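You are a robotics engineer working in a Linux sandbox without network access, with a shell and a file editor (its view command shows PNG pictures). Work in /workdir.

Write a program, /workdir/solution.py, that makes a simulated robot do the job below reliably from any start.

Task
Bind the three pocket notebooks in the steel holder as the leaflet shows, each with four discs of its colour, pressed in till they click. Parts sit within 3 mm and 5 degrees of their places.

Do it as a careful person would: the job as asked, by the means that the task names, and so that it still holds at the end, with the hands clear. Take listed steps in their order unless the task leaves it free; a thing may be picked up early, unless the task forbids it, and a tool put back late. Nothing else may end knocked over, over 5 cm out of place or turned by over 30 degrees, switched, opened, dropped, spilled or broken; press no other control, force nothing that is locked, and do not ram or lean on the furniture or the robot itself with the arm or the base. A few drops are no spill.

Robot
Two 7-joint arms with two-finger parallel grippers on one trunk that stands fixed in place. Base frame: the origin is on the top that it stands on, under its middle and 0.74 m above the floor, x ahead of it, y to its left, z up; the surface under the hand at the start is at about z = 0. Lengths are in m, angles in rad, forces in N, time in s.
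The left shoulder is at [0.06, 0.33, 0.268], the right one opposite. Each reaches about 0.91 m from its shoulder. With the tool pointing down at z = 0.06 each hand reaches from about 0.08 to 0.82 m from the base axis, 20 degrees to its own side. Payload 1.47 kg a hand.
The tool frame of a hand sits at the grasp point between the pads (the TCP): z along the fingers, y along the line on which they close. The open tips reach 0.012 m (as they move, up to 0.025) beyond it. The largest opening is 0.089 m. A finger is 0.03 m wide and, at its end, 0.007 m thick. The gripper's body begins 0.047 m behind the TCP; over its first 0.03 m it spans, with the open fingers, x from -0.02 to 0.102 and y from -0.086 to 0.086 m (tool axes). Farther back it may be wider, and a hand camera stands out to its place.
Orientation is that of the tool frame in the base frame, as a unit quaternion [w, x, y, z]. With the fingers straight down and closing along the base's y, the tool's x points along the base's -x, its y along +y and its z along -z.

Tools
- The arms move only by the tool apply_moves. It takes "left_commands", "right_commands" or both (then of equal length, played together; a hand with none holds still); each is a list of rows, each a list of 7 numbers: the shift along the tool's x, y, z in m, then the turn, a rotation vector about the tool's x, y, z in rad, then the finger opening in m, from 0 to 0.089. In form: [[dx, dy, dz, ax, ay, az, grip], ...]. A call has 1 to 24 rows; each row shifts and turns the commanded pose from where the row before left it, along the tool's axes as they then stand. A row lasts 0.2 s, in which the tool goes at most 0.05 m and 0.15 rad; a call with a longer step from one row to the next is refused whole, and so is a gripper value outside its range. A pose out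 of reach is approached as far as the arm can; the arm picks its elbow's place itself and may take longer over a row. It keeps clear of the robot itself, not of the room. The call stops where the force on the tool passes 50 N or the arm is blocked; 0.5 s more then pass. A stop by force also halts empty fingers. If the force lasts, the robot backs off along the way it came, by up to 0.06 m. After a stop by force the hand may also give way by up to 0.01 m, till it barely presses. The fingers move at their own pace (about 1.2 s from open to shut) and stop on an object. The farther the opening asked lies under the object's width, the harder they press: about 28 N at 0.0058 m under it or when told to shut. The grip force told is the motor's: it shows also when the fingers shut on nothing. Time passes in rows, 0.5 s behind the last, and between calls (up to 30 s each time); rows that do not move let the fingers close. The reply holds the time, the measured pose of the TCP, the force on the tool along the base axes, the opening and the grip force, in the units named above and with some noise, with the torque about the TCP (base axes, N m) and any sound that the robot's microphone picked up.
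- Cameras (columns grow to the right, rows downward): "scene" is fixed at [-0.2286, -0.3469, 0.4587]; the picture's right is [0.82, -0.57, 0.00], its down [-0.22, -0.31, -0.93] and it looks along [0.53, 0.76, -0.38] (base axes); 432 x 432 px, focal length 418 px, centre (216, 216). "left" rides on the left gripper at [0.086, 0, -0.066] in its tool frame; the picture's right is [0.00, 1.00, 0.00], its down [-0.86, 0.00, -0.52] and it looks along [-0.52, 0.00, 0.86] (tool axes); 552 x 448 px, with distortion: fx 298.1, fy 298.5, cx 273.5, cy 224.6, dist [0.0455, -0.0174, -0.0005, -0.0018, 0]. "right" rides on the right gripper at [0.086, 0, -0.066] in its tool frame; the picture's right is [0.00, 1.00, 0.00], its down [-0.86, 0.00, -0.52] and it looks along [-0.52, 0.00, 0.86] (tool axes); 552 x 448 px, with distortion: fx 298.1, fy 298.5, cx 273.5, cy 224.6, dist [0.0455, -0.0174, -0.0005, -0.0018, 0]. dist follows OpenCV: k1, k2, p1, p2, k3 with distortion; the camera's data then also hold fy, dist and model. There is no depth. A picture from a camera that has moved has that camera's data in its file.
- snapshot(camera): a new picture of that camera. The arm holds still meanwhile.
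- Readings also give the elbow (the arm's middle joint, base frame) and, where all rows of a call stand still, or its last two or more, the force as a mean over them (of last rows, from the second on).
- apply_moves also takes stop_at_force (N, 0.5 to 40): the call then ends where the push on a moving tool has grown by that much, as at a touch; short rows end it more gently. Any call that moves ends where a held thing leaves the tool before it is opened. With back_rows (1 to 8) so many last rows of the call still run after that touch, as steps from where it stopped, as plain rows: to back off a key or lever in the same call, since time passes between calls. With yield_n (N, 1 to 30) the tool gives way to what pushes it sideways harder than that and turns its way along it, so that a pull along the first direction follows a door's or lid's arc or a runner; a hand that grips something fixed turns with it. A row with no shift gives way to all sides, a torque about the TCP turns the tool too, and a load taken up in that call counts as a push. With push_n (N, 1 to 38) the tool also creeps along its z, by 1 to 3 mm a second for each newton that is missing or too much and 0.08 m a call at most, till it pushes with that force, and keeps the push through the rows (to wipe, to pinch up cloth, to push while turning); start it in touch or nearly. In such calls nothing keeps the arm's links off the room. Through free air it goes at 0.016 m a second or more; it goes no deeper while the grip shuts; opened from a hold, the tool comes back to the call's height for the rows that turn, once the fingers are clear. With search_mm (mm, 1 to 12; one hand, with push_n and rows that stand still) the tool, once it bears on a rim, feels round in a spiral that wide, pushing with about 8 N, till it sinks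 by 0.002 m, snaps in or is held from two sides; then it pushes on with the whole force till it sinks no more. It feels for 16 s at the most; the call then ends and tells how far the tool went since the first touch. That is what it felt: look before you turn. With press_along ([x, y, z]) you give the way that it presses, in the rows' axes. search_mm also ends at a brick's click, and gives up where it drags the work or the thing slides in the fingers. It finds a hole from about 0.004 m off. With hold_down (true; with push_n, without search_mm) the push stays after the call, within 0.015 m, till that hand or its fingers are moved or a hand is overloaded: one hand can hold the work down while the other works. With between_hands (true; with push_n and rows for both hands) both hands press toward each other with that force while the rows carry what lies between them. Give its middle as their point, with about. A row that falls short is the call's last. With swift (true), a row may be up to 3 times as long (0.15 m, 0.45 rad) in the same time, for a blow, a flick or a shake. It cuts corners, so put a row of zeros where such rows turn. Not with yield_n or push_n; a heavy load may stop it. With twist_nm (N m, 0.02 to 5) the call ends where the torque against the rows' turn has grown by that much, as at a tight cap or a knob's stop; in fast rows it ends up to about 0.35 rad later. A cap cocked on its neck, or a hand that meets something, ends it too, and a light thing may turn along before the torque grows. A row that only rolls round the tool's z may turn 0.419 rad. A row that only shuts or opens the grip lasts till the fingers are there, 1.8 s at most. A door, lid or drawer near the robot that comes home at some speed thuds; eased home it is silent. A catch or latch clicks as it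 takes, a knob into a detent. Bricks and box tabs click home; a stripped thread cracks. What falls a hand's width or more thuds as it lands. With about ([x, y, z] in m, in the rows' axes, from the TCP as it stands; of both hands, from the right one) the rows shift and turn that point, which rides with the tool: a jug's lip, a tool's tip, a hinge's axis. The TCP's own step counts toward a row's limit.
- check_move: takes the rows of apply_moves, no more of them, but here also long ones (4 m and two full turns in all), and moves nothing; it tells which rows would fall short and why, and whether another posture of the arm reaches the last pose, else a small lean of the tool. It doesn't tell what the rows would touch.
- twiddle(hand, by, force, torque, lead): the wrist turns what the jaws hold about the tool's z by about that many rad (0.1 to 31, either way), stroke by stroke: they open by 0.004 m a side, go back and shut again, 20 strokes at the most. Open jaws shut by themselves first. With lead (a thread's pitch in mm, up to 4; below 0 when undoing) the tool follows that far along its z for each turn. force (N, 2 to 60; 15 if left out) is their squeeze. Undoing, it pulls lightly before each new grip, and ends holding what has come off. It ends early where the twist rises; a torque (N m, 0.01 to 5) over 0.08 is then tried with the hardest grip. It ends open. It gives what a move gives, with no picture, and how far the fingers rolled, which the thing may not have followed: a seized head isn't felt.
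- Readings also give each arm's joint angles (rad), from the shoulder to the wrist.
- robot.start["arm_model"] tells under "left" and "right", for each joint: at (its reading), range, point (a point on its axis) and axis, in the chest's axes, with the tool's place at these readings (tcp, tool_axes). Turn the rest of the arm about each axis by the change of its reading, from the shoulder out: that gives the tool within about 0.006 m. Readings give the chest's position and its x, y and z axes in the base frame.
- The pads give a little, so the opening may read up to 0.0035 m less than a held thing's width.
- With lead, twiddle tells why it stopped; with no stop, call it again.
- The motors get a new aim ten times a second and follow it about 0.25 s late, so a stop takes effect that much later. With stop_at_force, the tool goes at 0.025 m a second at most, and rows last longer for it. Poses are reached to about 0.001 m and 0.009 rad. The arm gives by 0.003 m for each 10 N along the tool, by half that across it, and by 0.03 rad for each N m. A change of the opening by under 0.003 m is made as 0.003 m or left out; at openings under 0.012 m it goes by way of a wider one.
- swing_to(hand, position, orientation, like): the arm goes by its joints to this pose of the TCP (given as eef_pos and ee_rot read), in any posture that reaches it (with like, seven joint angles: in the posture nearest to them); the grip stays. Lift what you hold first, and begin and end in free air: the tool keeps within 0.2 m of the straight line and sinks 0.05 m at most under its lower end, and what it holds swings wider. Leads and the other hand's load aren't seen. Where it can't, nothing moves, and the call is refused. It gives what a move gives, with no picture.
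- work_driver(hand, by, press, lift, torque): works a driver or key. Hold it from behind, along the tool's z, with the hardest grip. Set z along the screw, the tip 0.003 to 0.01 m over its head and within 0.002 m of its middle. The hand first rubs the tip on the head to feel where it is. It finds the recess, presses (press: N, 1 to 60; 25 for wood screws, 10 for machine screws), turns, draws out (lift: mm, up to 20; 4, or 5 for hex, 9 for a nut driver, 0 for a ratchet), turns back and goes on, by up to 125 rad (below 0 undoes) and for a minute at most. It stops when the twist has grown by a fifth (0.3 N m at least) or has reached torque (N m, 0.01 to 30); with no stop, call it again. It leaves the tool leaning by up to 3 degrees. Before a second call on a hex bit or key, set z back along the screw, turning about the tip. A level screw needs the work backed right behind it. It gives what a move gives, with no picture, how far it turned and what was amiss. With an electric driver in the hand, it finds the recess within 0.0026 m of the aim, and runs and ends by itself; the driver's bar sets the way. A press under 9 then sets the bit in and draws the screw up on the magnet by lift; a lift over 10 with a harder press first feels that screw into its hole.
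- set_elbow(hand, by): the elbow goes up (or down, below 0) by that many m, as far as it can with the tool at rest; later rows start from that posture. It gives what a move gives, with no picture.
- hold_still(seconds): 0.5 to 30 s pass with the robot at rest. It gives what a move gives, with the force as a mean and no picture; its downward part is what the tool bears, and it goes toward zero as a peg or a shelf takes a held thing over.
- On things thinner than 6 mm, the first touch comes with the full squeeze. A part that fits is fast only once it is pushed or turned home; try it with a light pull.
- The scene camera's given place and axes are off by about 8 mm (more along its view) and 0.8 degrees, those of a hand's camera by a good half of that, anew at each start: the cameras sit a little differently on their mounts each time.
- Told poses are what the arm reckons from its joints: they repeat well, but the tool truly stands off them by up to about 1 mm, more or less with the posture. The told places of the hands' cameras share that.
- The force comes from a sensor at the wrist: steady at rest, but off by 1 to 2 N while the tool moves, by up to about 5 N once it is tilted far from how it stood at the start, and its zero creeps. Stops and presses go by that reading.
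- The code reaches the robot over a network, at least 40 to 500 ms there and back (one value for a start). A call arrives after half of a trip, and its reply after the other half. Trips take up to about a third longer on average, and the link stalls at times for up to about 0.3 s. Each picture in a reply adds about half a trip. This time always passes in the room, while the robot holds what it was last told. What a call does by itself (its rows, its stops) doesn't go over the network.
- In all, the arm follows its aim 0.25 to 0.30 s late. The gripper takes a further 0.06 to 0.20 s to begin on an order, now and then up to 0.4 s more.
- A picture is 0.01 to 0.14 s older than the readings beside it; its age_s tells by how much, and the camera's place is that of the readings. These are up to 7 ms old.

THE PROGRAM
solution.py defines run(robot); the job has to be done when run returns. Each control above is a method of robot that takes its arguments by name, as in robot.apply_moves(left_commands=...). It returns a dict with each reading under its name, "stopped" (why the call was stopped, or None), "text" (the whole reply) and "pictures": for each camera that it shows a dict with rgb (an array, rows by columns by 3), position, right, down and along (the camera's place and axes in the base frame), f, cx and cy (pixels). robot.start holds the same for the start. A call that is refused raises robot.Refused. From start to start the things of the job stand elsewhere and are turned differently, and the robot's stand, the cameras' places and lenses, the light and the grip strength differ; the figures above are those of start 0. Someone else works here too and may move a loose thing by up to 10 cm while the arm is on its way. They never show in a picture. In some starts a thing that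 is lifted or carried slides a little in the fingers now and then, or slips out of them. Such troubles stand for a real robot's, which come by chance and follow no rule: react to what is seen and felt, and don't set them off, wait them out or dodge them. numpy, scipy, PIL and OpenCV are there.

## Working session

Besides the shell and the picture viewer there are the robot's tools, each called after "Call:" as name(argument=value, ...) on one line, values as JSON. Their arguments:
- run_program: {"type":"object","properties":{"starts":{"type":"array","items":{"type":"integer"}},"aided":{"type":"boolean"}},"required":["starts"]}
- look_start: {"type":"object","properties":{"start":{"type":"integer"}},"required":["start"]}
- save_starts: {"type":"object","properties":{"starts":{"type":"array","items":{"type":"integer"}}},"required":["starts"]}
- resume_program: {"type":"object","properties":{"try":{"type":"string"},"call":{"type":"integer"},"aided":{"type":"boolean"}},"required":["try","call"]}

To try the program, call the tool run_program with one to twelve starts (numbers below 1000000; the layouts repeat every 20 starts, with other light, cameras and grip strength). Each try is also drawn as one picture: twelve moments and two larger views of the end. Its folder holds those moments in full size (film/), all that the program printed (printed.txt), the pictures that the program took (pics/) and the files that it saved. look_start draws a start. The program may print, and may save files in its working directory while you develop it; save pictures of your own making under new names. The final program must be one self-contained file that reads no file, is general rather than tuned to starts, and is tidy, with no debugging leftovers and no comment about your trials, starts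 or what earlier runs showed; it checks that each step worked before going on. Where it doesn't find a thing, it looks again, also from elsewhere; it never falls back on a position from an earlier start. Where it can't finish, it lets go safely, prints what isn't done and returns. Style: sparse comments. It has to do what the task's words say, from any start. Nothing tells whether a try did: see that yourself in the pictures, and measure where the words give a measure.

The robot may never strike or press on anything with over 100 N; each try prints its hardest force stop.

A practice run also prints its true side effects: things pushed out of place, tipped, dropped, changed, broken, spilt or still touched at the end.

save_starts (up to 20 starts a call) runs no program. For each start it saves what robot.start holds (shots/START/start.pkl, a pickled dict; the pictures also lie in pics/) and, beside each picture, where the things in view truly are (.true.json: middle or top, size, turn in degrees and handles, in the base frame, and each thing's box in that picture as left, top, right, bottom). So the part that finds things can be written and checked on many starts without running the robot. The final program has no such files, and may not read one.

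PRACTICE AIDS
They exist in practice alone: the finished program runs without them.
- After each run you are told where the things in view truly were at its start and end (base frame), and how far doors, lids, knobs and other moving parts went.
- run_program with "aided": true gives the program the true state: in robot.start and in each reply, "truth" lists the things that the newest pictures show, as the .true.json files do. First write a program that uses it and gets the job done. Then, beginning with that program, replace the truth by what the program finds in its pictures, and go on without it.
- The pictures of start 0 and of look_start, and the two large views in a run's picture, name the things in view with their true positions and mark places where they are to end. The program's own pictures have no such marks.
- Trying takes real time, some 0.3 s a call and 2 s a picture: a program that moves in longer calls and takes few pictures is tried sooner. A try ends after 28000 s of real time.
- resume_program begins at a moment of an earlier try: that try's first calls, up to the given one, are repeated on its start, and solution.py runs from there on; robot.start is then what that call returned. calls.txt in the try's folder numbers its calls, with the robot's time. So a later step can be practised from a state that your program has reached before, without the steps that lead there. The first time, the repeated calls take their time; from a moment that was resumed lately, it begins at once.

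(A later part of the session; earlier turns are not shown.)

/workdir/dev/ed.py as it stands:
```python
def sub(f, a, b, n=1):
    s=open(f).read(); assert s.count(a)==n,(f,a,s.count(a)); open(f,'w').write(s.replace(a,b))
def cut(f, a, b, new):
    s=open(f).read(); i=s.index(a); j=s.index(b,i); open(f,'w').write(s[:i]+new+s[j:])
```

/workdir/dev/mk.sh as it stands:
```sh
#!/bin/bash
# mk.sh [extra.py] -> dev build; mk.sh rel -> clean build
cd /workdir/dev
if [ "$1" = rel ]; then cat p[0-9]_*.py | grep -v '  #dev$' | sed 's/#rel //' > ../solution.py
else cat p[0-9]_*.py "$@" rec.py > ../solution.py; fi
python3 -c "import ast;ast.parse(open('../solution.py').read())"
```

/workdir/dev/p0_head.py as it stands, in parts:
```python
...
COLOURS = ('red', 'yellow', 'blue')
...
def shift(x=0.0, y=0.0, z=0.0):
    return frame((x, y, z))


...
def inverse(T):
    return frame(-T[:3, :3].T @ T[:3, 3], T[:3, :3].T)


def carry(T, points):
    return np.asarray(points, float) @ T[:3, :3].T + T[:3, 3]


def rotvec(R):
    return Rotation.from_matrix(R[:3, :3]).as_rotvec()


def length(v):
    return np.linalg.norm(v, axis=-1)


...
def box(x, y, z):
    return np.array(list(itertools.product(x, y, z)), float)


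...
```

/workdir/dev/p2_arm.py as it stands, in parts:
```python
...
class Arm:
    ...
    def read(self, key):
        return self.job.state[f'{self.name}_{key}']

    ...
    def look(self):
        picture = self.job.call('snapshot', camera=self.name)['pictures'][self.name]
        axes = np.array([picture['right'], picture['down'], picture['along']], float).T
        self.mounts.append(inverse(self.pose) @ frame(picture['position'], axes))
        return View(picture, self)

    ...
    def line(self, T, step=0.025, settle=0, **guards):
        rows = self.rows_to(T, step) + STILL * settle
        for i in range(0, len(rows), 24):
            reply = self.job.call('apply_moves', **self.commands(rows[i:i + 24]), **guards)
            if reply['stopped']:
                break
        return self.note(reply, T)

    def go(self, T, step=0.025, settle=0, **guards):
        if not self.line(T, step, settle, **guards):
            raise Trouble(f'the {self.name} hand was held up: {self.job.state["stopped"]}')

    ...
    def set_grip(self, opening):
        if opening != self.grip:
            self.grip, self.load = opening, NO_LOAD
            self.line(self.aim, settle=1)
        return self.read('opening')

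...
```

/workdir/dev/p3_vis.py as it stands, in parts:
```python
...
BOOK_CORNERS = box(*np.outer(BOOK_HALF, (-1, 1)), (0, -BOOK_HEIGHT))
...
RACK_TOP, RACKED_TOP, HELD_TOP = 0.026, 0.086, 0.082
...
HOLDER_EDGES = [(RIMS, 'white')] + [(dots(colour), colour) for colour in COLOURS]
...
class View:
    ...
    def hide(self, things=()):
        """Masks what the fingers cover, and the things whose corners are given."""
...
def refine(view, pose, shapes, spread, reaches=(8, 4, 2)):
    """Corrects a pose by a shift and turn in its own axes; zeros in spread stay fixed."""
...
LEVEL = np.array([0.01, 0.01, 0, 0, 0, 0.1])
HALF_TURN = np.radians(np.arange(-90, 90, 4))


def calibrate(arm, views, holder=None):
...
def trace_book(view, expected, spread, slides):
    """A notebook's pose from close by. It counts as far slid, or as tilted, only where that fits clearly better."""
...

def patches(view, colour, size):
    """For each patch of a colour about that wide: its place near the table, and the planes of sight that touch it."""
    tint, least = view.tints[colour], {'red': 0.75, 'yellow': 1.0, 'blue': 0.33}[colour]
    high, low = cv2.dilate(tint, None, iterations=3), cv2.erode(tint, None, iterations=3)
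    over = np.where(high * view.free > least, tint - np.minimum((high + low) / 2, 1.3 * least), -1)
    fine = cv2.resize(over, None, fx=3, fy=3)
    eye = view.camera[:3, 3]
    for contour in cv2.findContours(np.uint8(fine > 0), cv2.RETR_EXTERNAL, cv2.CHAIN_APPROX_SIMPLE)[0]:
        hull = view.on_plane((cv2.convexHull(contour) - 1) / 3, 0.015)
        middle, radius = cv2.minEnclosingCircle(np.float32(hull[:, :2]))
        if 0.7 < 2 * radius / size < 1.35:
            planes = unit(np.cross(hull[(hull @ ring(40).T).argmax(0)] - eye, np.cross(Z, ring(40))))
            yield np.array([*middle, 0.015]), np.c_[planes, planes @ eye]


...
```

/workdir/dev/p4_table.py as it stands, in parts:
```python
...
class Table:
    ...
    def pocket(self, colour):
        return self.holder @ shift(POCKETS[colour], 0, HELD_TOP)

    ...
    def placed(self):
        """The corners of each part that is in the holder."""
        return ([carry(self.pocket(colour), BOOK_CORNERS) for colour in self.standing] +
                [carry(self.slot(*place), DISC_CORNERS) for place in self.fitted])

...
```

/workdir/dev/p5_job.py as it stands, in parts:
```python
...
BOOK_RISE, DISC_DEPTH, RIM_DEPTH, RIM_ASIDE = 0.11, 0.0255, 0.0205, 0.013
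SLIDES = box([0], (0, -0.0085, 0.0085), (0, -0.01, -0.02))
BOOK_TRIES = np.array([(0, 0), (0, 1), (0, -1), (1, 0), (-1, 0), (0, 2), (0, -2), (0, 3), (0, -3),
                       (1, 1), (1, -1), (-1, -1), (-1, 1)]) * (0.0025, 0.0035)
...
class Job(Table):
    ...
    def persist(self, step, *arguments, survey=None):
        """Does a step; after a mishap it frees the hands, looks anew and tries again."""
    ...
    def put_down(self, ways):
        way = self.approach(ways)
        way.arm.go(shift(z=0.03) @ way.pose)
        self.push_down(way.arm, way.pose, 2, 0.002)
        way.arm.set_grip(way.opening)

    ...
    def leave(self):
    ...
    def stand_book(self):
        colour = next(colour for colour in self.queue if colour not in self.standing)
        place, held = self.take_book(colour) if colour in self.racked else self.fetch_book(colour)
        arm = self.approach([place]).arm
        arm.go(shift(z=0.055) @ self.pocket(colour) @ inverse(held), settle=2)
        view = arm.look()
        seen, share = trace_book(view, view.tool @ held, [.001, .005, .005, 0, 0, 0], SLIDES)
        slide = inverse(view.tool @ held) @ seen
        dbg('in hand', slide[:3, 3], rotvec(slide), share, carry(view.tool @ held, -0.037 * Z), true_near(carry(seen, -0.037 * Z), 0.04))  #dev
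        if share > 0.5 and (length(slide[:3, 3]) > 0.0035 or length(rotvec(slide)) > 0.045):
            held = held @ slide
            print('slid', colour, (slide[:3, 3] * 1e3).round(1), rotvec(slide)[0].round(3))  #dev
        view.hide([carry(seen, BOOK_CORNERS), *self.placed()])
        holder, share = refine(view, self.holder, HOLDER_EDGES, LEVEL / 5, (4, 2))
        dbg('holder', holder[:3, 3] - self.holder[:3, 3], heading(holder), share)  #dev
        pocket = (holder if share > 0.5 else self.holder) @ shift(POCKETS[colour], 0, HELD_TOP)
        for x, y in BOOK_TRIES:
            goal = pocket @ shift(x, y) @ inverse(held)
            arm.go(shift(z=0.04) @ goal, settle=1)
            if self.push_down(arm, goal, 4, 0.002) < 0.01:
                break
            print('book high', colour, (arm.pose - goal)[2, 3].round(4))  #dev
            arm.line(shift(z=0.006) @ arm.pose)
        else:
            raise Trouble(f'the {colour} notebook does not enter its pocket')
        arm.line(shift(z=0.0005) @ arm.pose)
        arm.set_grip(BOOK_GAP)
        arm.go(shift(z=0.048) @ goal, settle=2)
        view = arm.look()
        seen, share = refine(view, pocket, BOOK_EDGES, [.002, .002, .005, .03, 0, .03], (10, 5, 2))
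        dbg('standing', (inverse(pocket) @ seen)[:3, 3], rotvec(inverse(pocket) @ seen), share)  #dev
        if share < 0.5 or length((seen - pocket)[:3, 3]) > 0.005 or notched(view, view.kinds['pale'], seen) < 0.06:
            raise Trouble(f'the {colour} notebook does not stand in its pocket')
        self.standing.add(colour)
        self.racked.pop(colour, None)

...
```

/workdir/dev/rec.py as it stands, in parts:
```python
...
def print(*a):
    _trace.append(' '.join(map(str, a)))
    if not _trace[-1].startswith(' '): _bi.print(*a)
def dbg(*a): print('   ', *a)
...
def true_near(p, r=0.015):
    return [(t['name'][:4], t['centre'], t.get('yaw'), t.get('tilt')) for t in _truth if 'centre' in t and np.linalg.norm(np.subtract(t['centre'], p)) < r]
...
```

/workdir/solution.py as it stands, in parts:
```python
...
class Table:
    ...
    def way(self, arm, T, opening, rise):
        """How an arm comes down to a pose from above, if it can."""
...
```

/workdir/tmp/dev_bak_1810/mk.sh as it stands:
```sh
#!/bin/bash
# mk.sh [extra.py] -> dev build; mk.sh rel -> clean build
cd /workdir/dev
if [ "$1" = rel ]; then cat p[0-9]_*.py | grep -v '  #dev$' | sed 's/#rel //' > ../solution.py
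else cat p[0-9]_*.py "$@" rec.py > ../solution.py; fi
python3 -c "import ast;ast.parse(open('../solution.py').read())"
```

Call:
resume_program(try="053_start11", call=168, aided=true)

```text
start 11: the program ran to its end; ended at 412 s after 91 calls; force stops 0; side effects: none; picture: runs/054_start11/film.png
truly, at the start (base frame, m): pocket notebook middle [0.32, 0.543, 0.049], turned -120.0 degrees; pocket notebook middle [0.376, 0.511, 0.049], turned -120.0 degrees; pocket notebook middle [0.264, 0.576, 0.049], turned -120.0 degrees; binding disc middle [0.222, 0.112, 0.026], turned -55.0 degrees; binding disc middle [0.288, 0.019, 0.026], turned -55.0 degrees; binding disc middle [0.316, 0.086, 0.026], turned -55.0 degrees; binding disc middle [0.345, 0.152, 0.026], turned -55.0 degrees; binding disc middle [0.266, 0.05, 0.026], turned -55.0 degrees; binding disc middle [0.273, 0.148, 0.026], turned -55.0 degrees; binding disc middle [0.338, 0.055, 0.026], turned -55.0 degrees; binding disc middle [0.324, 0.184, 0.026], turned -55.0 degrees; binding disc middle [0.244, 0.081, 0.026], turned -55.0 degrees; binding disc middle [0.295, 0.117, 0.026], turned -55.0 degrees; binding disc middle [0.367, 0.121, 0.026], turned -55.0 degrees; binding disc middle [0.389, 0.09, 0.026], turned -55.0 degrees; notebook rack middle [0.32, 0.543, 0.013], turned -120.0 degrees
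truly, at the end (base frame, m): pocket notebook middle [0.272, 0.325, 0.045], turned -90.0 degrees; pocket notebook middle [0.337, 0.326, 0.045], turned -90.0 degrees; pocket notebook middle [0.402, 0.326, 0.045], turned -90.0 degrees; binding disc middle [0.222, 0.112, 0.026], turned -55.0 degrees; binding disc middle [0.288, 0.019, 0.026], turned -55.0 degrees; binding disc middle [0.316, 0.086, 0.026], turned -55.0 degrees; binding disc middle [0.345, 0.152, 0.026], turned -55.0 degrees; binding disc middle [0.266, 0.05, 0.026], turned -55.0 degrees; binding disc middle [0.273, 0.148, 0.026], turned -55.0 degrees; binding disc middle [0.338, 0.055, 0.026], turned -55.0 degrees; binding disc middle [0.324, 0.184, 0.026], turned -55.0 degrees; binding disc middle [0.244, 0.081, 0.026], turned -55.0 degrees; binding disc middle [0.295, 0.117, 0.026], turned -55.0 degrees; binding disc middle [0.367, 0.121, 0.026], turned -55.0 degrees; binding disc middle [0.389, 0.09, 0.026], turned -55.0 degrees; short punch pin middle [0.402, -0.307, 0.03], turned -90.0 degrees
{'red', 'yellow'} {}
stray blue [0.3183 0.4473 0.0282] tilt 16 share 0.84 [('pock', [0.32, 0.447, 0.025], -134.0, 100)]
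fallen [0.3198 0.4475 0.0229] [-0.6891  0.7015 -0.1816] [('pock', [0.32, 0.447, 0.025], -134.0, 100)] #52
relay 4 left 0.089 0.67 [ 0.0302 -0.2226 -0.9745]
passed right True
slid blue [ 0.1 -3.7  0.9] 0.0
{'red', 'yellow', 'blue'}
```

Call:
resume_program(try="053_start15", call=28, aided=true)

```text
start 15: the program ran to its end; ended at 825 s after 588 calls; force stops 0; side effects: none; picture: runs/055_start15/film.png
truly, at the start (base frame, m): pocket notebook middle [0.29, 0.246, 0.049], turned -87.0 degrees; pocket notebook middle [0.354, 0.249, 0.049], turned -87.0 degrees; pocket notebook middle [0.225, 0.243, 0.049], turned -87.0 degrees; binding disc middle [0.262, -0.079, 0.026], turned -117.0 degrees; binding disc middle [0.211, -0.18, 0.026], turned -117.0 degrees; binding disc middle [0.283, -0.174, 0.026], turned -117.0 degrees; binding disc middle [0.356, -0.168, 0.026], turned -117.0 degrees; binding disc middle [0.228, -0.146, 0.026], turned -117.0 degrees; binding disc middle [0.317, -0.106, 0.026], turned -117.0 degrees; binding disc middle [0.266, -0.208, 0.026], turned -117.0 degrees; binding disc middle [0.373, -0.134, 0.026], turned -117.0 degrees; binding disc middle [0.245, -0.112, 0.026], turned -117.0 degrees; binding disc middle [0.3, -0.14, 0.026], turned -117.0 degrees; binding disc middle [0.339, -0.202, 0.026], turned -117.0 degrees; binding disc middle [0.321, -0.236, 0.026], turned -117.0 degrees; leaflet middle [0.581, 0.146, 0.133], turned -100.0 degrees
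truly, at the end (base frame, m): pocket notebook middle [0.222, 0.07, 0.059], turned -90.0 degrees; pocket notebook middle [0.287, 0.075, 0.045], turned -90.0 degrees; pocket notebook middle [0.172, 0.265, 0.012], turned -86.0 degrees; binding disc middle [0.262, -0.079, 0.026], turned -117.0 degrees; binding disc middle [0.211, -0.18, 0.026], turned -117.0 degrees; binding disc middle [0.283, -0.174, 0.026], turned -117.0 degrees; binding disc middle [0.356, -0.168, 0.026], turned -117.0 degrees; binding disc middle [0.228, -0.146, 0.026], turned -117.0 degrees; binding disc middle [0.317, -0.106, 0.026], turned -117.0 degrees; binding disc middle [0.266, -0.208, 0.026], turned -117.0 degrees; binding disc middle [0.373, -0.134, 0.026], turned -117.0 degrees; binding disc middle [0.245, -0.112, 0.026], turned -117.0 degrees; binding disc middle [0.3, -0.14, 0.026], turned -117.0 degrees; binding disc middle [0.339, -0.202, 0.026], turned -117.0 degrees; binding disc middle [0.321, -0.236, 0.026], turned -117.0 degrees; short punch pin middle [0.352, -0.449, 0.03], turned -90.0 degrees
set() {'yellow': array([0.3547, 0.2482]), 'blue': array([0.2141, 0.2425])}
stray red [0.264  0.2457 0.042 ] tilt 24 share 0.93 [('pock', [0.262, 0.245, 0.038], -87.0, 72)]
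fallen [0.2618 0.2456 0.037 ] [-0.9146 -0.0398  0.4024] [('pock', [0.262, 0.245, 0.038], -87.0, 72)] #65
setback: no hand gets at the fallen red notebook
book high blue 0.0119
book high blue 0.0374
book high blue 0.0118
book high blue 0.012
book high blue 0.012
book high blue 0.0391
book high blue 0.0131
book high blue 0.039
book high blue 0.0408
book high blue 0.0125
book high blue 0.0383
book high blue 0.0219
book high blue 0.0235
setback: the blue notebook does not enter its pocket
stray blue [0.1736 0.265  0.0162] tilt 11 share 0.82 [('pock', [0.175, 0.266, 0.012], -88.0, 99)]
fallen [0.1746 0.2652 0.0108] [-0.9825  0.0002 -0.186 ] [('pock', [0.175, 0.266, 0.012], -88.0, 99)] #341
setback: no hand gets at the fallen blue notebook
stray red [0.2342 0.252  0.0469] tilt 84 share 0.78 [('pock', [0.238, 0.253, 0.049], -88.0, 170)]
fallen [0.2343 0.252  0.0469] [ 0.1093 -0.0344  0.9934] [('pock', [0.238, 0.253, 0.049], -88.0, 170)] #373
slid red [ 0.7 10.3 -2.2] 0.07
book high red 0.0118
book high red 0.0191
book high red 0.0119
book high red 0.0116
book high red 0.0116
book high red 0.0191
book high red 0.0206
book high red 0.0185
book high red 0.0209
book high red 0.0192
book high red 0.0296
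book high red 0.0197
book high red 0.0297
setback: the red notebook does not enter its pocket
stray blue [0.1714 0.265  0.017 ] tilt 13 share 0.76 [('pock', [0.173, 0.266, 0.012], -87.0, 100)]
fallen [0.1726 0.2652 0.0116] [-0.976  -0.0048 -0.2179] [('pock', [0.173, 0.266, 0.012], -87.0, 100)] #504
setback: no hand gets at the fallen blue notebook
stray red [0.2292 0.2569 0.0395] tilt 88 share 0.78 [('pock', [0.229, 0.253, 0.049], -87.0, 180)]
fallen [0.2292 0.2569 0.0395] [0.0123 0.2015 0.9794] [('pock', [0.229, 0.253, 0.049], -87.0, 180)] #530
setback: the red notebook does not stand in its pocket
stray blue [0.17   0.2648 0.0162] tilt 12 share 0.78 [('pock', [0.172, 0.265, 0.012], -86.0, 100)]
fallen [0.1712 0.2651 0.0108] [-0.9777 -0.0232 -0.2085] [('pock', [0.172, 0.265, 0.012], -86.0, 100)] #587
setback: no hand gets at the fallen blue notebook
T no hand gets at the fallen blue notebook
{'yellow'}
```

```bash
cd /workdir/runs; n=$(grep -n 'BOOK blue' 055_start15/trace.txt | head -1 | cut -d: -f1); sed -n "$n,$((n+34))p" 055_start15/trace.txt | cut -c1-230; n=$(grep -n 'does not enter' 055_start15/trace.txt | head -1 | cut -d: -f1); sed -n "$n,$((n+22))p" 055_start15/trace.txt | cut -c1-200
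```

```text
    BOOK blue left 0.9923503662559674 0.9348140622361102 -0.0014844237555271384 -0.2500000000000001
  #112 apply l t219 2  [0.269, 0.5453, 0.3285] F [-0.1, -0.6, -0.3] op 0.0276 0.0  
  #113 apply r t220 1  [0.2889, 0.0723, 0.1414] F [-0.1, 0.2, -0.1] op 0.0281 0.0  
  #114 swing r t223 0  [0.3533, -0.3898, 0.3285] F [0.1, 0.2, 0.0] op 0.0281 0.0 q [-0.2, -0.61, -0.0, 2.3, 0.0, 1.45, 0.0] dq 0.01 
  #115 swing l t226 0  [0.21, 0.2416, 0.1889] F [0.1, -0.5, -0.2] op 0.0276 0.0 q [0.86, -0.96, -0.08, 2.86, -0.23, 1.44, -0.66] dq 0.02 
  #116 check_move every row is in reach
  #117 apply l t228 5  [0.2106, 0.2419, 0.1271] F [0.1, -0.3, -0.1] op 0.0276 0.1  
  #118 snapshot left
    trace 0.7571428571428571 0.5571428571428572 0.7714285714285715
    racked [ 0.0008 -0.0011  0.    ] 0.0010433782803993263 0.7571428571428571
  #119 apply l t231 13 {'stop_at_force': 4} [0.2117, 0.2405, 0.0823] F [-0.7, -0.4, 1.0] op 0.0276 0.2  {'stopped': 'stopped in row 13 (left hand): touch'}
  #120 apply l t232 1  [0.2116, 0.2395, 0.0868] F [0.0, -0.6, -0.1] op 0.0276 0.1  
  #121 apply l t234 2  [0.2126, 0.2389, 0.0884] F [-1.3, 0.2, 4.0] op 0.0115 28.0  
  #122 apply l t235 4  [0.2116, 0.2397, 0.1069] F [-0.5, -0.1, -1.0] op 0.0113 28.0  
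  #123 apply l t237 4  [0.2118, 0.2398, 0.1938] F [-0.1, -0.4, -0.9] op 0.0113 27.0  
  #124 swing l t238 0  [0.354, 0.0717, 0.1852] F [0.0, -0.2, -0.8] op 0.0113 28.1 q [0.87, -0.07, -0.05, 2.23, -0.19, 1.18, -0.66] dq 0.03 
  #125 check_move every row is in reach
  #126 apply l t240 4  [0.3542, 0.0701, 0.1397] F [0.0, -0.3, -0.7] op 0.0108 27.9  
  #127 snapshot left
    in hand [0.0012 0.0008 0.0004] [0. 0. 0.] 0.9333333333333333 [0.353  0.0738 0.1001] [('pock', [0.355, 0.073, 0.101], -91.0, 1)]
    holder [-0.0014  0.0015  0.    ] 0.002830410704328171 0.9069767441860465
  #128 apply l t241 2  [0.353, 0.072, 0.1249] F [0.0, -0.2, -0.7] op 0.0108 28.0  
  #129 apply l t244 21 {'stop_at_force': 3} [0.3527, 0.0714, 0.1105] F [-1.5, -0.3, 0.0] op 0.0108 28.4  {'stopped': 'stopped in row 10 (left hand): touch'}
  #130 apply l t244 2  [0.3525, 0.0716, 0.1072] F [-3.0, -0.5, 0.2] op 0.0108 27.5  
  #131 apply l t246 2  [0.3521, 0.0718, 0.1077] F [-1.2, -0.1, -0.9] op 0.0108 28.4  
  #132 apply l t246 2  [0.352, 0.0715, 0.1051] F [-0.5, -0.4, -0.4] op 0.0108 27.8  
  #133 apply l t248 2  [0.3518, 0.0716, 0.1034] F [-0.2, -0.2, -0.5] op 0.0108 27.5  
  #134 apply l t248 2  [0.3517, 0.0717, 0.1008] F [0.1, -0.4, -0.7] op 0.0108 27.6  
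  #135 apply l t250 2  [0.3518, 0.0713, 0.0985] F [0.1, -0.3, 0.1] op 0.0113 0.4  
  #136 apply l t250 2  [0.3518, 0.0713, 0.0963] F [-0.1, -0.4, 0.2] op 0.0108 28.2  
  #137 apply l t252 2  [0.352, 0.0712, 0.0963] F [-1.1, 1.2, 5.0] op 0.0108 27.4  
book high blue 0.0119
  #138 apply l t252 1  [0.3523, 0.0717, 0.1011] F [-1.1, -0.4, -1.0] op 0.0108 28.3  
  #139 apply l t253 2  [0.3534, 0.075, 0.1239] F [-0.5, -2.1, -0.2] op 0.0113 28.0  
  #140 apply l t254 21 {'stop_at_force': 3} [0.3533, 0.075, 0.1238] F [-0.2, -1.6, -0.3] op 0.0113 28.1  {'stopped': 'stopped in row 3 (left hand): touch'}
setback: the blue notebook does not enter its pocket
   at stand_book () #282 [('pock', [0.248, 0.245, 0.032], -88.0, 90), ('pock', [0.351, 0.068, 0.067], -90.0, 17)]
  #283 apply l t396 4  [0.3514, 0.0743, 0.1954] F [0.4, -0.6, -0.6] op 0.0113 28.5  
  #284 swing l t398 0  [0.2103, 0.2421, 0.189] F [0.2, -0.6, -0.2] op 0.0108 28.1 q [0.86, -0.96, -0.09, 2.86, -0.23, 1.44, -0.65] dq 0.02 
  #285 check_move every row is in reach
  #286 apply l t399 4  [0.2135, 0.2381, 0.1147] F [-0.9, -3.6, 12.0] op 0.0113 27.7  
  #287 apply l t400 17 {'stop_at_force': 3} [0.2135, 0.2371, 0.113] F [-0.5, 0.0, 1.9] op 0.0113 27.7  {'stopped': 'stopped in row 3 (left hand): touch'}
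  #288 apply l t401 2  [0.2136, 0.238, 0.1131] F [0.2, -0.7, 0.3] op 0.0113 27.5  
  #289 apply l t402 1  [0.2143, 0.239, 0.1132] F [-0.8, -0.8, 0.5] op 0.0113 28.7  
  #290 apply l t403 2  [0.2141, 0.24, 0.1132] F [-0.3, -1.1, 0.4] op 0.0113 28.3  
  #291 apply l t404 1  [0.2141, 0.2409, 0.1131] F [-0.1, -1.0, 0.3] op 0.0113 27.7  
  #292 apply l t405 1  [0.2145, 0.2427, 0.1131] F [-0.2, -1.1, 0.5] op 0.0113 28.1  
  #293 apply l t406 2  [0.2154, 0.2438, 0.1129] F [-1.1, -1.0, 0.4] op 0.0113 27.5  
  #294 apply l t407 2  [0.2149, 0.2448, 0.1131] F [-0.5, -1.0, 0.5] op 0.0113 27.5  
  #295 apply l t408 1  [0.2152, 0.2456, 0.1131] F [-0.3, -0.9, 0.4] op 0.0113 28.2  
  #296 apply l t408 2  [0.2156, 0.2476, 0.1132] F [-0.5, -1.0, 0.2] op 0.0113 27.7  
  #297 apply l t410 2  [0.2152, 0.2487, 0.1139] F [0.2, -0.6, -0.5] op 0.0113 27.7  
  #298 apply l t410 1  [0.2163, 0.2497, 0.1136] F [-0.5, -0.8, -0.3] op 0.0113 27.8  
  #299 apply l t411 2  [0.216, 0.251, 0.1133] F [-0.1, -0.3, -0.3] op 0.0113 28.2  
  #300 apply l t412 1  [0.2167, 0.2519, 0.1132] F [-0.5, -0.7, -0.1] op 0.0113 28.1  
  #301 apply l t413 2  [0.2166, 0.2535, 0.1134] F [-0.2, -0.7, -0.2] op 0.0113 28.1  
  #302 apply l t414 2  [0.2171, 0.2548, 0.1139] F [0.0, -0.2, -0.3] op 0.0113 28.4  
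  #303 apply l t415 1  [0.2171, 0.2555, 0.1138] F [0.3, -0.5, -0.3] op 0.0113 28.0  
```

```bash
cd /workdir/runs; grep -h 'book high' 04[3-8]_*/printed.txt 05[1-3]_*/printed.txt | awk '{print $4}' | sort -n | tr '\n' ' '; echo; grep -l 'book high' 04[3-8]_*/printed.txt 05[1-3]_*/printed.txt; n=$(grep -n 'book high' 053_start5/trace.txt | head -1 | cut -d: -f1); sed -n "$((n-14)),$((n+22))p" 053_start5/trace.txt | cut -c1-200
```

```text
0.0156 0.0163 0.0166 0.0167 0.017 0.0174 0.0175 0.0177 0.0181 0.0257 0.026 0.0281 0.0285 0.0287 0.029 0.0291 0.0291 0.0292 0.0292 0.0293 0.0293 0.0293 0.0294 0.0295 0.0295 0.0295 0.0296 0.0296 0.0298 0.0298 0.03 0.0302 0.0302 0.0303 0.0304 0.0306 0.0312 0.0315 0.0315 0.0316 0.0317 0.0317 0.0323 0.0326 0.0334 0.0336 
043_start54/printed.txt
043_start59/printed.txt
043_start63/printed.txt
046_start72/printed.txt
053_start5/printed.txt
  #126 apply r t213 12 {'stop_at_force': 4} [0.2472, 0.2483, 0.0814] F [-0.3, -0.1, 0.0] op 0.0281 0.0  
  #127 apply r t215 2  [0.2471, 0.2486, 0.0811] F [-0.2, -0.1, -0.2] op 0.0106 28.1  
  #128 apply r t216 4  [0.2468, 0.2481, 0.1013] F [-0.2, -0.1, -0.7] op 0.0106 28.0  
  #129 apply r t218 4  [0.247, 0.2483, 0.1898] F [-0.3, -0.1, -1.1] op 0.0106 28.1  
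  #130 swing r t220 0  [0.3525, 0.0755, 0.1836] F [-0.1, 0.0, -0.7] op 0.0106 27.7 q [0.8, 0.14, 0.15, 2.0, -0.02, 1.0, -0.61] dq 0.01 
  #131 check_move every row is in reach
  #132 apply r t223 5  [0.3532, 0.0748, 0.1288] F [-0.1, 0.1, -0.9] op 0.0106 27.9  
  #133 snapshot right
    trace 0.75 0.75 0.875
    in hand [0.0011 0.0014 0.0012] [0. 0. 0.] 0.75 [0.3526 0.0742 0.1004] [('pock', [0.353, 0.079, 0.103], -90.0, 1)]
    holder [-0.0001  0.0002  0.    ] -1.610114536914073e-05 0.9176470588235294
  #134 apply r t225 2  [0.3525, 0.0755, 0.1138] F [-0.3, 0.0, -0.8] op 0.0106 28.3  
  #135 apply r t228 21 {'stop_at_force': 3} [0.3532, 0.0749, 0.0996] F [-0.2, 0.2, 0.2] op 0.0106 27.8  {'stopped': 'stopped in row 9 (right hand): touch'}
  #136 apply r t229 2  [0.3535, 0.0753, 0.0994] F [-1.1, -1.2, 3.5] op 0.0106 27.9  
book high blue 0.026
  #137 apply r t230 1  [0.353, 0.0751, 0.1053] F [0.0, -0.1, -0.7] op 0.0106 27.9  
  #138 apply r t231 2  [0.353, 0.0791, 0.1133] F [-0.3, 0.0, -0.7] op 0.0106 27.8  
  #139 apply r t233 21 {'stop_at_force': 3} [0.3534, 0.0794, 0.0994] F [-0.2, -0.3, 0.3] op 0.0106 27.4  {'stopped': 'stopped in row 9 (right hand): touch'}
  #140 apply r t235 2  [0.3531, 0.0792, 0.0991] F [0.1, 0.6, 2.6] op 0.0106 27.9  
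  #141 apply r t236 2  [0.3534, 0.0799, 0.0991] F [-2.1, -2.7, 7.6] op 0.0106 27.4  
book high blue 0.0257
  #142 apply r t237 1  [0.3526, 0.0791, 0.1048] F [-0.3, 0.0, -1.0] op 0.0106 28.4  
  #143 apply r t238 2  [0.3529, 0.0709, 0.1131] F [-0.2, 0.0, -1.0] op 0.0106 27.8  
  #144 apply r t243 21 {'stop_at_force': 3} [0.3525, 0.0712, 0.0719] F [-0.2, 0.2, 0.7] op 0.0106 27.9  
  #145 apply r t244 2  [0.3525, 0.0715, 0.0717] F [-0.6, -0.4, 3.8] op 0.0106 27.6  
  #146 apply r t245 1  [0.3518, 0.071, 0.0717] F [0.5, 0.3, -0.3] op 0.0106 27.8  
  #147 apply r t247 2  [0.352, 0.0708, 0.0722] F [0.0, 0.0, -0.1] op 0.0281 0.1  
  #148 apply r t248 4  [0.3526, 0.0712, 0.1216] F [0.1, 0.0, -0.5] op 0.0281 0.1  
  #149 snapshot right
    standing [-0.0005 -0.0008 -0.0001] [-0.0067 -0.     -0.0015] 1.0
  #150 apply r t250 1  [0.3523, 0.0708, 0.1408] F [0.1, -0.4, 0.0] op 0.0281 0.1  
  #151 swing r t252 0  [0.4146, -0.0671, 0.2793] F [-0.3, -0.1, -0.1] op 0.0281 0.1 q [0.49, -0.25, 0.13, 2.2, 0.05, 1.03, -0.25] dq 0.01 
  #152 swing r t253 0  [0.4146, -0.2309, 0.3304] F [-0.1, 0.0, 0.1] op 0.0281 0.1 q [0.18, -0.52, 0.06, 2.28, 0.07, 1.22, -0.05] dq 0.00 
  #153 swing r t255 0  [0.3531, -0.3895, 0.328] F [-0.3, 0.0, -0.2] op 0.0281 0.0 q [-0.19, -0.61, -0.01, 2.3, -0.0, 1.45, 0.0] dq 0.01 
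{'yellow', 'red', 'blue'} [0, 0, 0]
```

```bash
cd /workdir/dev; cat > /tmp/e.py <<'E'
exec(open('/workdir/dev/ed.py').read())
s=open('p5_job.py').read()
a=s.index("        seen, share = trace_book(view, view.tool @ held, [.001")
b=s.index("        holder, share = refine(view, self.holder, HOLDER_EDGES, LEVEL / 5")
s=s[:a]+'''        held = book_in_hand(view, held)
        view.hide([carry(view.tool @ held, BOOK_CORNERS), *self.placed()])
'''+s[b:]
open('p5_job.py','w').write(s)
sub('p5_job.py','''            if self.push_down(arm, goal, 4, 0.002) < 0.01:
                break
            print('book high', colour, (arm.pose - goal)[2, 3].round(4))  #dev
            arm.line(shift(z=0.006) @ arm.pose)
''','''            if self.push_down(arm, goal, 4, 0.002) > 0.01:
                print('book high', colour, (arm.pose - goal)[2, 3].round(4))  #dev
                held = book_in_hand(arm.look(), held)
            if (arm.pose @ held)[2, 3] < HELD_TOP + 0.014:
                break
            arm.line(shift(z=0.01) @ arm.pose)
''')
sub('p5_job.py','''        arm.go(shift(z=0.048) @ goal, settle=2)
        view = arm.look()
        seen, share = refine(view, pocket''','''        arm.go(shift(z=0.048) @ goal, settle=2)
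        view = arm.look()
        seen, share = refine(view, pocket''')
sub('p3_vis.py','''def patches(view, colour, size):''','''def book_in_hand(view, held):
    """A notebook's pose in the tool's frame, corrected if it is seen to have slid."""
    seen, share = trace_book(view, view.tool @ held, [.001, .005, .005, 0, 0, 0], SLIDES)
    slide = inverse(view.tool @ held) @ seen
    dbg('in hand', slide[:3, 3], rotvec(slide), share, carry(view.tool @ held, -0.037 * Z), true_near(carry(seen, -0.037 * Z), 0.04))  #dev
    slid = share > 0.5 and (length(slide[:3, 3]) > 0.0035 or length(rotvec(slide)) > 0.045)
    if slid: print('slid', (slide[:3, 3] * 1e3).round(1), rotvec(slide)[0].round(3))  #dev
    return held @ slide if slid else held


def patches(view, colour, size):''')
sub('p5_job.py','''SLIDES = box([0], (0, -0.0085, 0.0085), (0, -0.01, -0.02))
''','')
sub('p3_vis.py','''HALF_TURN = np.radians(np.arange(-90, 90, 4))
''','''HALF_TURN = np.radians(np.arange(-90, 90, 4))
SLIDES = box([0], (0, -0.0085, 0.0085), (0, -0.01, -0.02))
''')
E
python3 /tmp/e.py; cat > x_sink.py <<'E'


def run(robot):
    job = Job(robot)
    for s in (job.survey_holder, job.survey_discs, job.survey_books): job.persist(s)
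    push, heights = job.push_down, [0.012, 0.017, 0.022]
    def push_down(arm, goal, force, step, firm=False):
        if force == 4 and len(heights) + len(job.standing) == 3:
            arm.line(shift(z=heights.pop()) @ goal, 0.002, stop_at_force=3)
            load = arm.load; arm.set_grip(0.016); arm.set_grip(0); arm.load = load
        return push(arm, goal, force, step, firm)
    job.push_down = push_down
    try:
        for colour in COLOURS: job.persist(job.stand_book, survey=job.survey_books)
    except Trouble as t: print('T', t)
    job.leave(); print(job.standing, [t[3] for c in job.standing for t in true_near(job.pocket(c)[:3, 3] - .037 * Z, .006)])
E
./mk.sh x_sink.py
```

```text
(no output)
```

Call:
run_program(starts=[3,17], aided=true)

```text
start 3: the program ran to its end; ended at 138 s after 101 calls; force stops 0; side effects: none; picture: runs/056_start3/film.png
truly, at the start (base frame, m): pocket notebook middle [0.333, 0.293, 0.049], turned -81.0 degrees; pocket notebook middle [0.397, 0.303, 0.049], turned -81.0 degrees; pocket notebook middle [0.269, 0.282, 0.049], turned -81.0 degrees; binding disc middle [0.189, -0.045, 0.026], turned -128.0 degrees; binding disc middle [0.119, -0.136, 0.026], turned -128.0 degrees; binding disc middle [0.191, -0.143, 0.026], turned -128.0 degrees; binding disc middle [0.264, -0.151, 0.026], turned -128.0 degrees; binding disc middle [0.142, -0.105, 0.026], turned -128.0 degrees; binding disc middle [0.238, -0.083, 0.026], turned -128.0 degrees; binding disc middle [0.168, -0.173, 0.026], turned -128.0 degrees; binding disc middle [0.287, -0.121, 0.026], turned -128.0 degrees; binding disc middle [0.165, -0.075, 0.026], turned -128.0 degrees; binding disc middle [0.215, -0.113, 0.026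], turned -128.0 degrees; binding disc middle [0.241, -0.181, 0.026], turned -128.0 degrees; binding disc middle [0.217, -0.211, 0.026], turned -128.0 degrees; leaflet middle [0.577, 0.016, 0.133], turned -94.0 degrees
truly, at the end (base frame, m): pocket notebook middle [0.222, 0.074, 0.045], turned -90.0 degrees; pocket notebook middle [0.287, 0.075, 0.045], turned -90.0 degrees; pocket notebook middle [0.352, 0.075, 0.045], turned -90.0 degrees; binding disc middle [0.189, -0.045, 0.026], turned -128.0 degrees; binding disc middle [0.119, -0.136, 0.026], turned -128.0 degrees; binding disc middle [0.191, -0.143, 0.026], turned -128.0 degrees; binding disc middle [0.264, -0.151, 0.026], turned -128.0 degrees; binding disc middle [0.142, -0.105, 0.026], turned -128.0 degrees; binding disc middle [0.238, -0.083, 0.026], turned -128.0 degrees; binding disc middle [0.168, -0.173, 0.026], turned -128.0 degrees; binding disc middle [0.287, -0.121, 0.026], turned -128.0 degrees; binding disc middle [0.165, -0.075, 0.026], turned -128.0 degrees; binding disc middle [0.215, -0.113, 0.026], turned -128.0 degrees; binding disc middle [0.241, -0.181, 0.026], turned -128.0 degrees; binding disc middle [0.217, -0.211, 0.026], turned -128.0 degrees; short punch pin middle [0.352, -0.449, 0.03], turned -90.0 degrees
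book high red 0.0291
slid [  0.4  -0.4 -28.7] 0.0
book high yellow 0.0169
slid [  0.5  -0.5 -16.1] 0.0
book high blue 0.0117
slid [  1.    0.3 -11.3] 0.0
{'yellow', 'red', 'blue'} [0, 0, 0]

start 17: the program ran to its end; ended at 152 s after 98 calls; force stops 0; side effects: none; picture: runs/056_start17/film.png
truly, at the start (base frame, m): pocket notebook middle [0.165, 0.132, 0.049], turned -63.0 degrees; pocket notebook middle [0.223, 0.161, 0.049], turned -63.0 degrees; pocket notebook middle [0.107, 0.102, 0.049], turned -63.0 degrees; binding disc middle [0.291, -0.237, 0.026], turned -78.0 degrees; binding disc middle [0.299, -0.274, 0.026], turned -78.0 degrees; binding disc middle [0.307, -0.311, 0.026], turned -78.0 degrees; short punch pin middle [0.352, -0.549, 0.03], turned -90.0 degrees; leaflet middle [0.532, 0.039, 0.133], turned -94.0 degrees; thumb nut middle [0.357, -0.47, 0.017], turned 90.0 degrees; long punch pin middle [0.352, -0.585, 0.032], turned -90.0 degrees; thumb nut middle [0.357, -0.41, 0.017], turned 90.0 degrees; urethane buffer middle [0.297, -0.47, 0.02], turned -90.0 degrees; urethane buffer middle [0.297, -0.41, 0.02], turned -90.0 degrees; long punch pin middle [0.352, -0.621, 0.032], turned -90.0 degrees; peg board middle [0.297, -0.44, 0.011], turned -90.0 degrees; short punch pin middle [0.352, -0.657, 0.03], turned -90.0 degrees
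truly, at the end (base frame, m): pocket notebook middle [0.222, -0.024, 0.045], turned -90.0 degrees; pocket notebook middle [0.287, -0.026, 0.045], turned -90.0 degrees; pocket notebook middle [0.352, -0.024, 0.045], turned -90.0 degrees; binding disc middle [0.162, -0.226, 0.026], turned -78.0 degrees; binding disc middle [0.186, -0.337, 0.026], turned -78.0 degrees; binding disc middle [0.239, -0.287, 0.026], turned -78.0 degrees; binding disc middle [0.291, -0.237, 0.026], turned -78.0 degrees; binding disc middle [0.178, -0.3, 0.026], turned -78.0 degrees; binding disc middle [0.222, -0.213, 0.026], turned -78.0 degrees; binding disc middle [0.247, -0.324, 0.026], turned -78.0 degrees; binding disc middle [0.283, -0.2, 0.026], turned -78.0 degrees; binding disc middle [0.17, -0.263, 0.026], turned -78.0 degrees; binding disc middle [0.23, -0.25, 0.026], turned -78.0 degrees; binding disc middle [0.299, -0.274, 0.026], turned -78.0 degrees; binding disc middle [0.307, -0.311, 0.026], turned -78.0 degrees; short punch pin middle [0.352, -0.549, 0.03], turned -90.0 degrees
book high red 0.0216
slid [ -0.2  -1.  -20.3] 0.0
book high yellow 0.0167
slid [ -0.   -2.1 -15.4] 0.0
book high blue 0.012
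slid [  0.7  -1.  -10.2] 0.0
{'blue', 'red', 'yellow'} [0, 0, 0]
```

```bash
cd /workdir/dev; cat > /tmp/e.py <<'E'
exec(open('/workdir/dev/ed.py').read())
sub('p5_job.py','''        way.arm.go(shift(z=0.03) @ way.pose)
''','''        way.arm.line(shift(z=0.03) @ way.pose, 0.004, stop_at_force=3)
''')
E
python3 /tmp/e.py; ./mk.sh rel; cp ../solution.py ../tmp/solution_rel_2.py; rm -rf ../tmp/dev_bak_2200; cp -r ../dev ../tmp/dev_bak_2200; cd ..; wc solution.py; awk 'length>120' solution.py; grep -n 'dbg\|true_near\|#dev\|#rel\|truth\|open(' solution.py; grep -n 'print(' solution.py; python3 -m pyflakes solution.py 2>&1 | head; python3 - <<'E'
import ast,re,collections
s=open('/workdir/solution.py').read()
c=collections.Counter(re.findall(r'[A-Za-z_]\w*',s))
t=ast.parse(s)
names=set()
for n in ast.walk(t):
    if isinstance(n,(ast.FunctionDef,ast.ClassDef)): names.add(n.name)
    if isinstance(n,ast.Name) and isinstance(n.ctx,ast.Store): names.add(n.id)
    if isinstance(n,ast.Attribute) and isinstance(n.ctx,ast.Store): names.add(n.attr)
print('used once:',[n for n in names if c[n]==1])
import builtins,symtable
top=symtable.symtable(s,'s','exec'); G={x.get_name() for x in top.get_symbols() if x.is_assigned() or x.is_imported() or x.is_namespace()}
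def walk(tb):
    for x in tb.get_symbols():
        if x.is_global() and x.get_name() not in G and not hasattr(builtins,x.get_name()): print('undefined',tb.get_name(),x.get_name())
    for ch in tb.get_children(): walk(ch)
walk(top)
E
```

```text
 1540  8885 74846 solution.py
1154:                print('setback:', reason)
1536:        print('stopped:', trouble)
1540:    print('not done: ' + ', '.join(undone) if undone else 'all three notebooks are bound')
python3.13: No module named pyflakes
used once: ['run']
```

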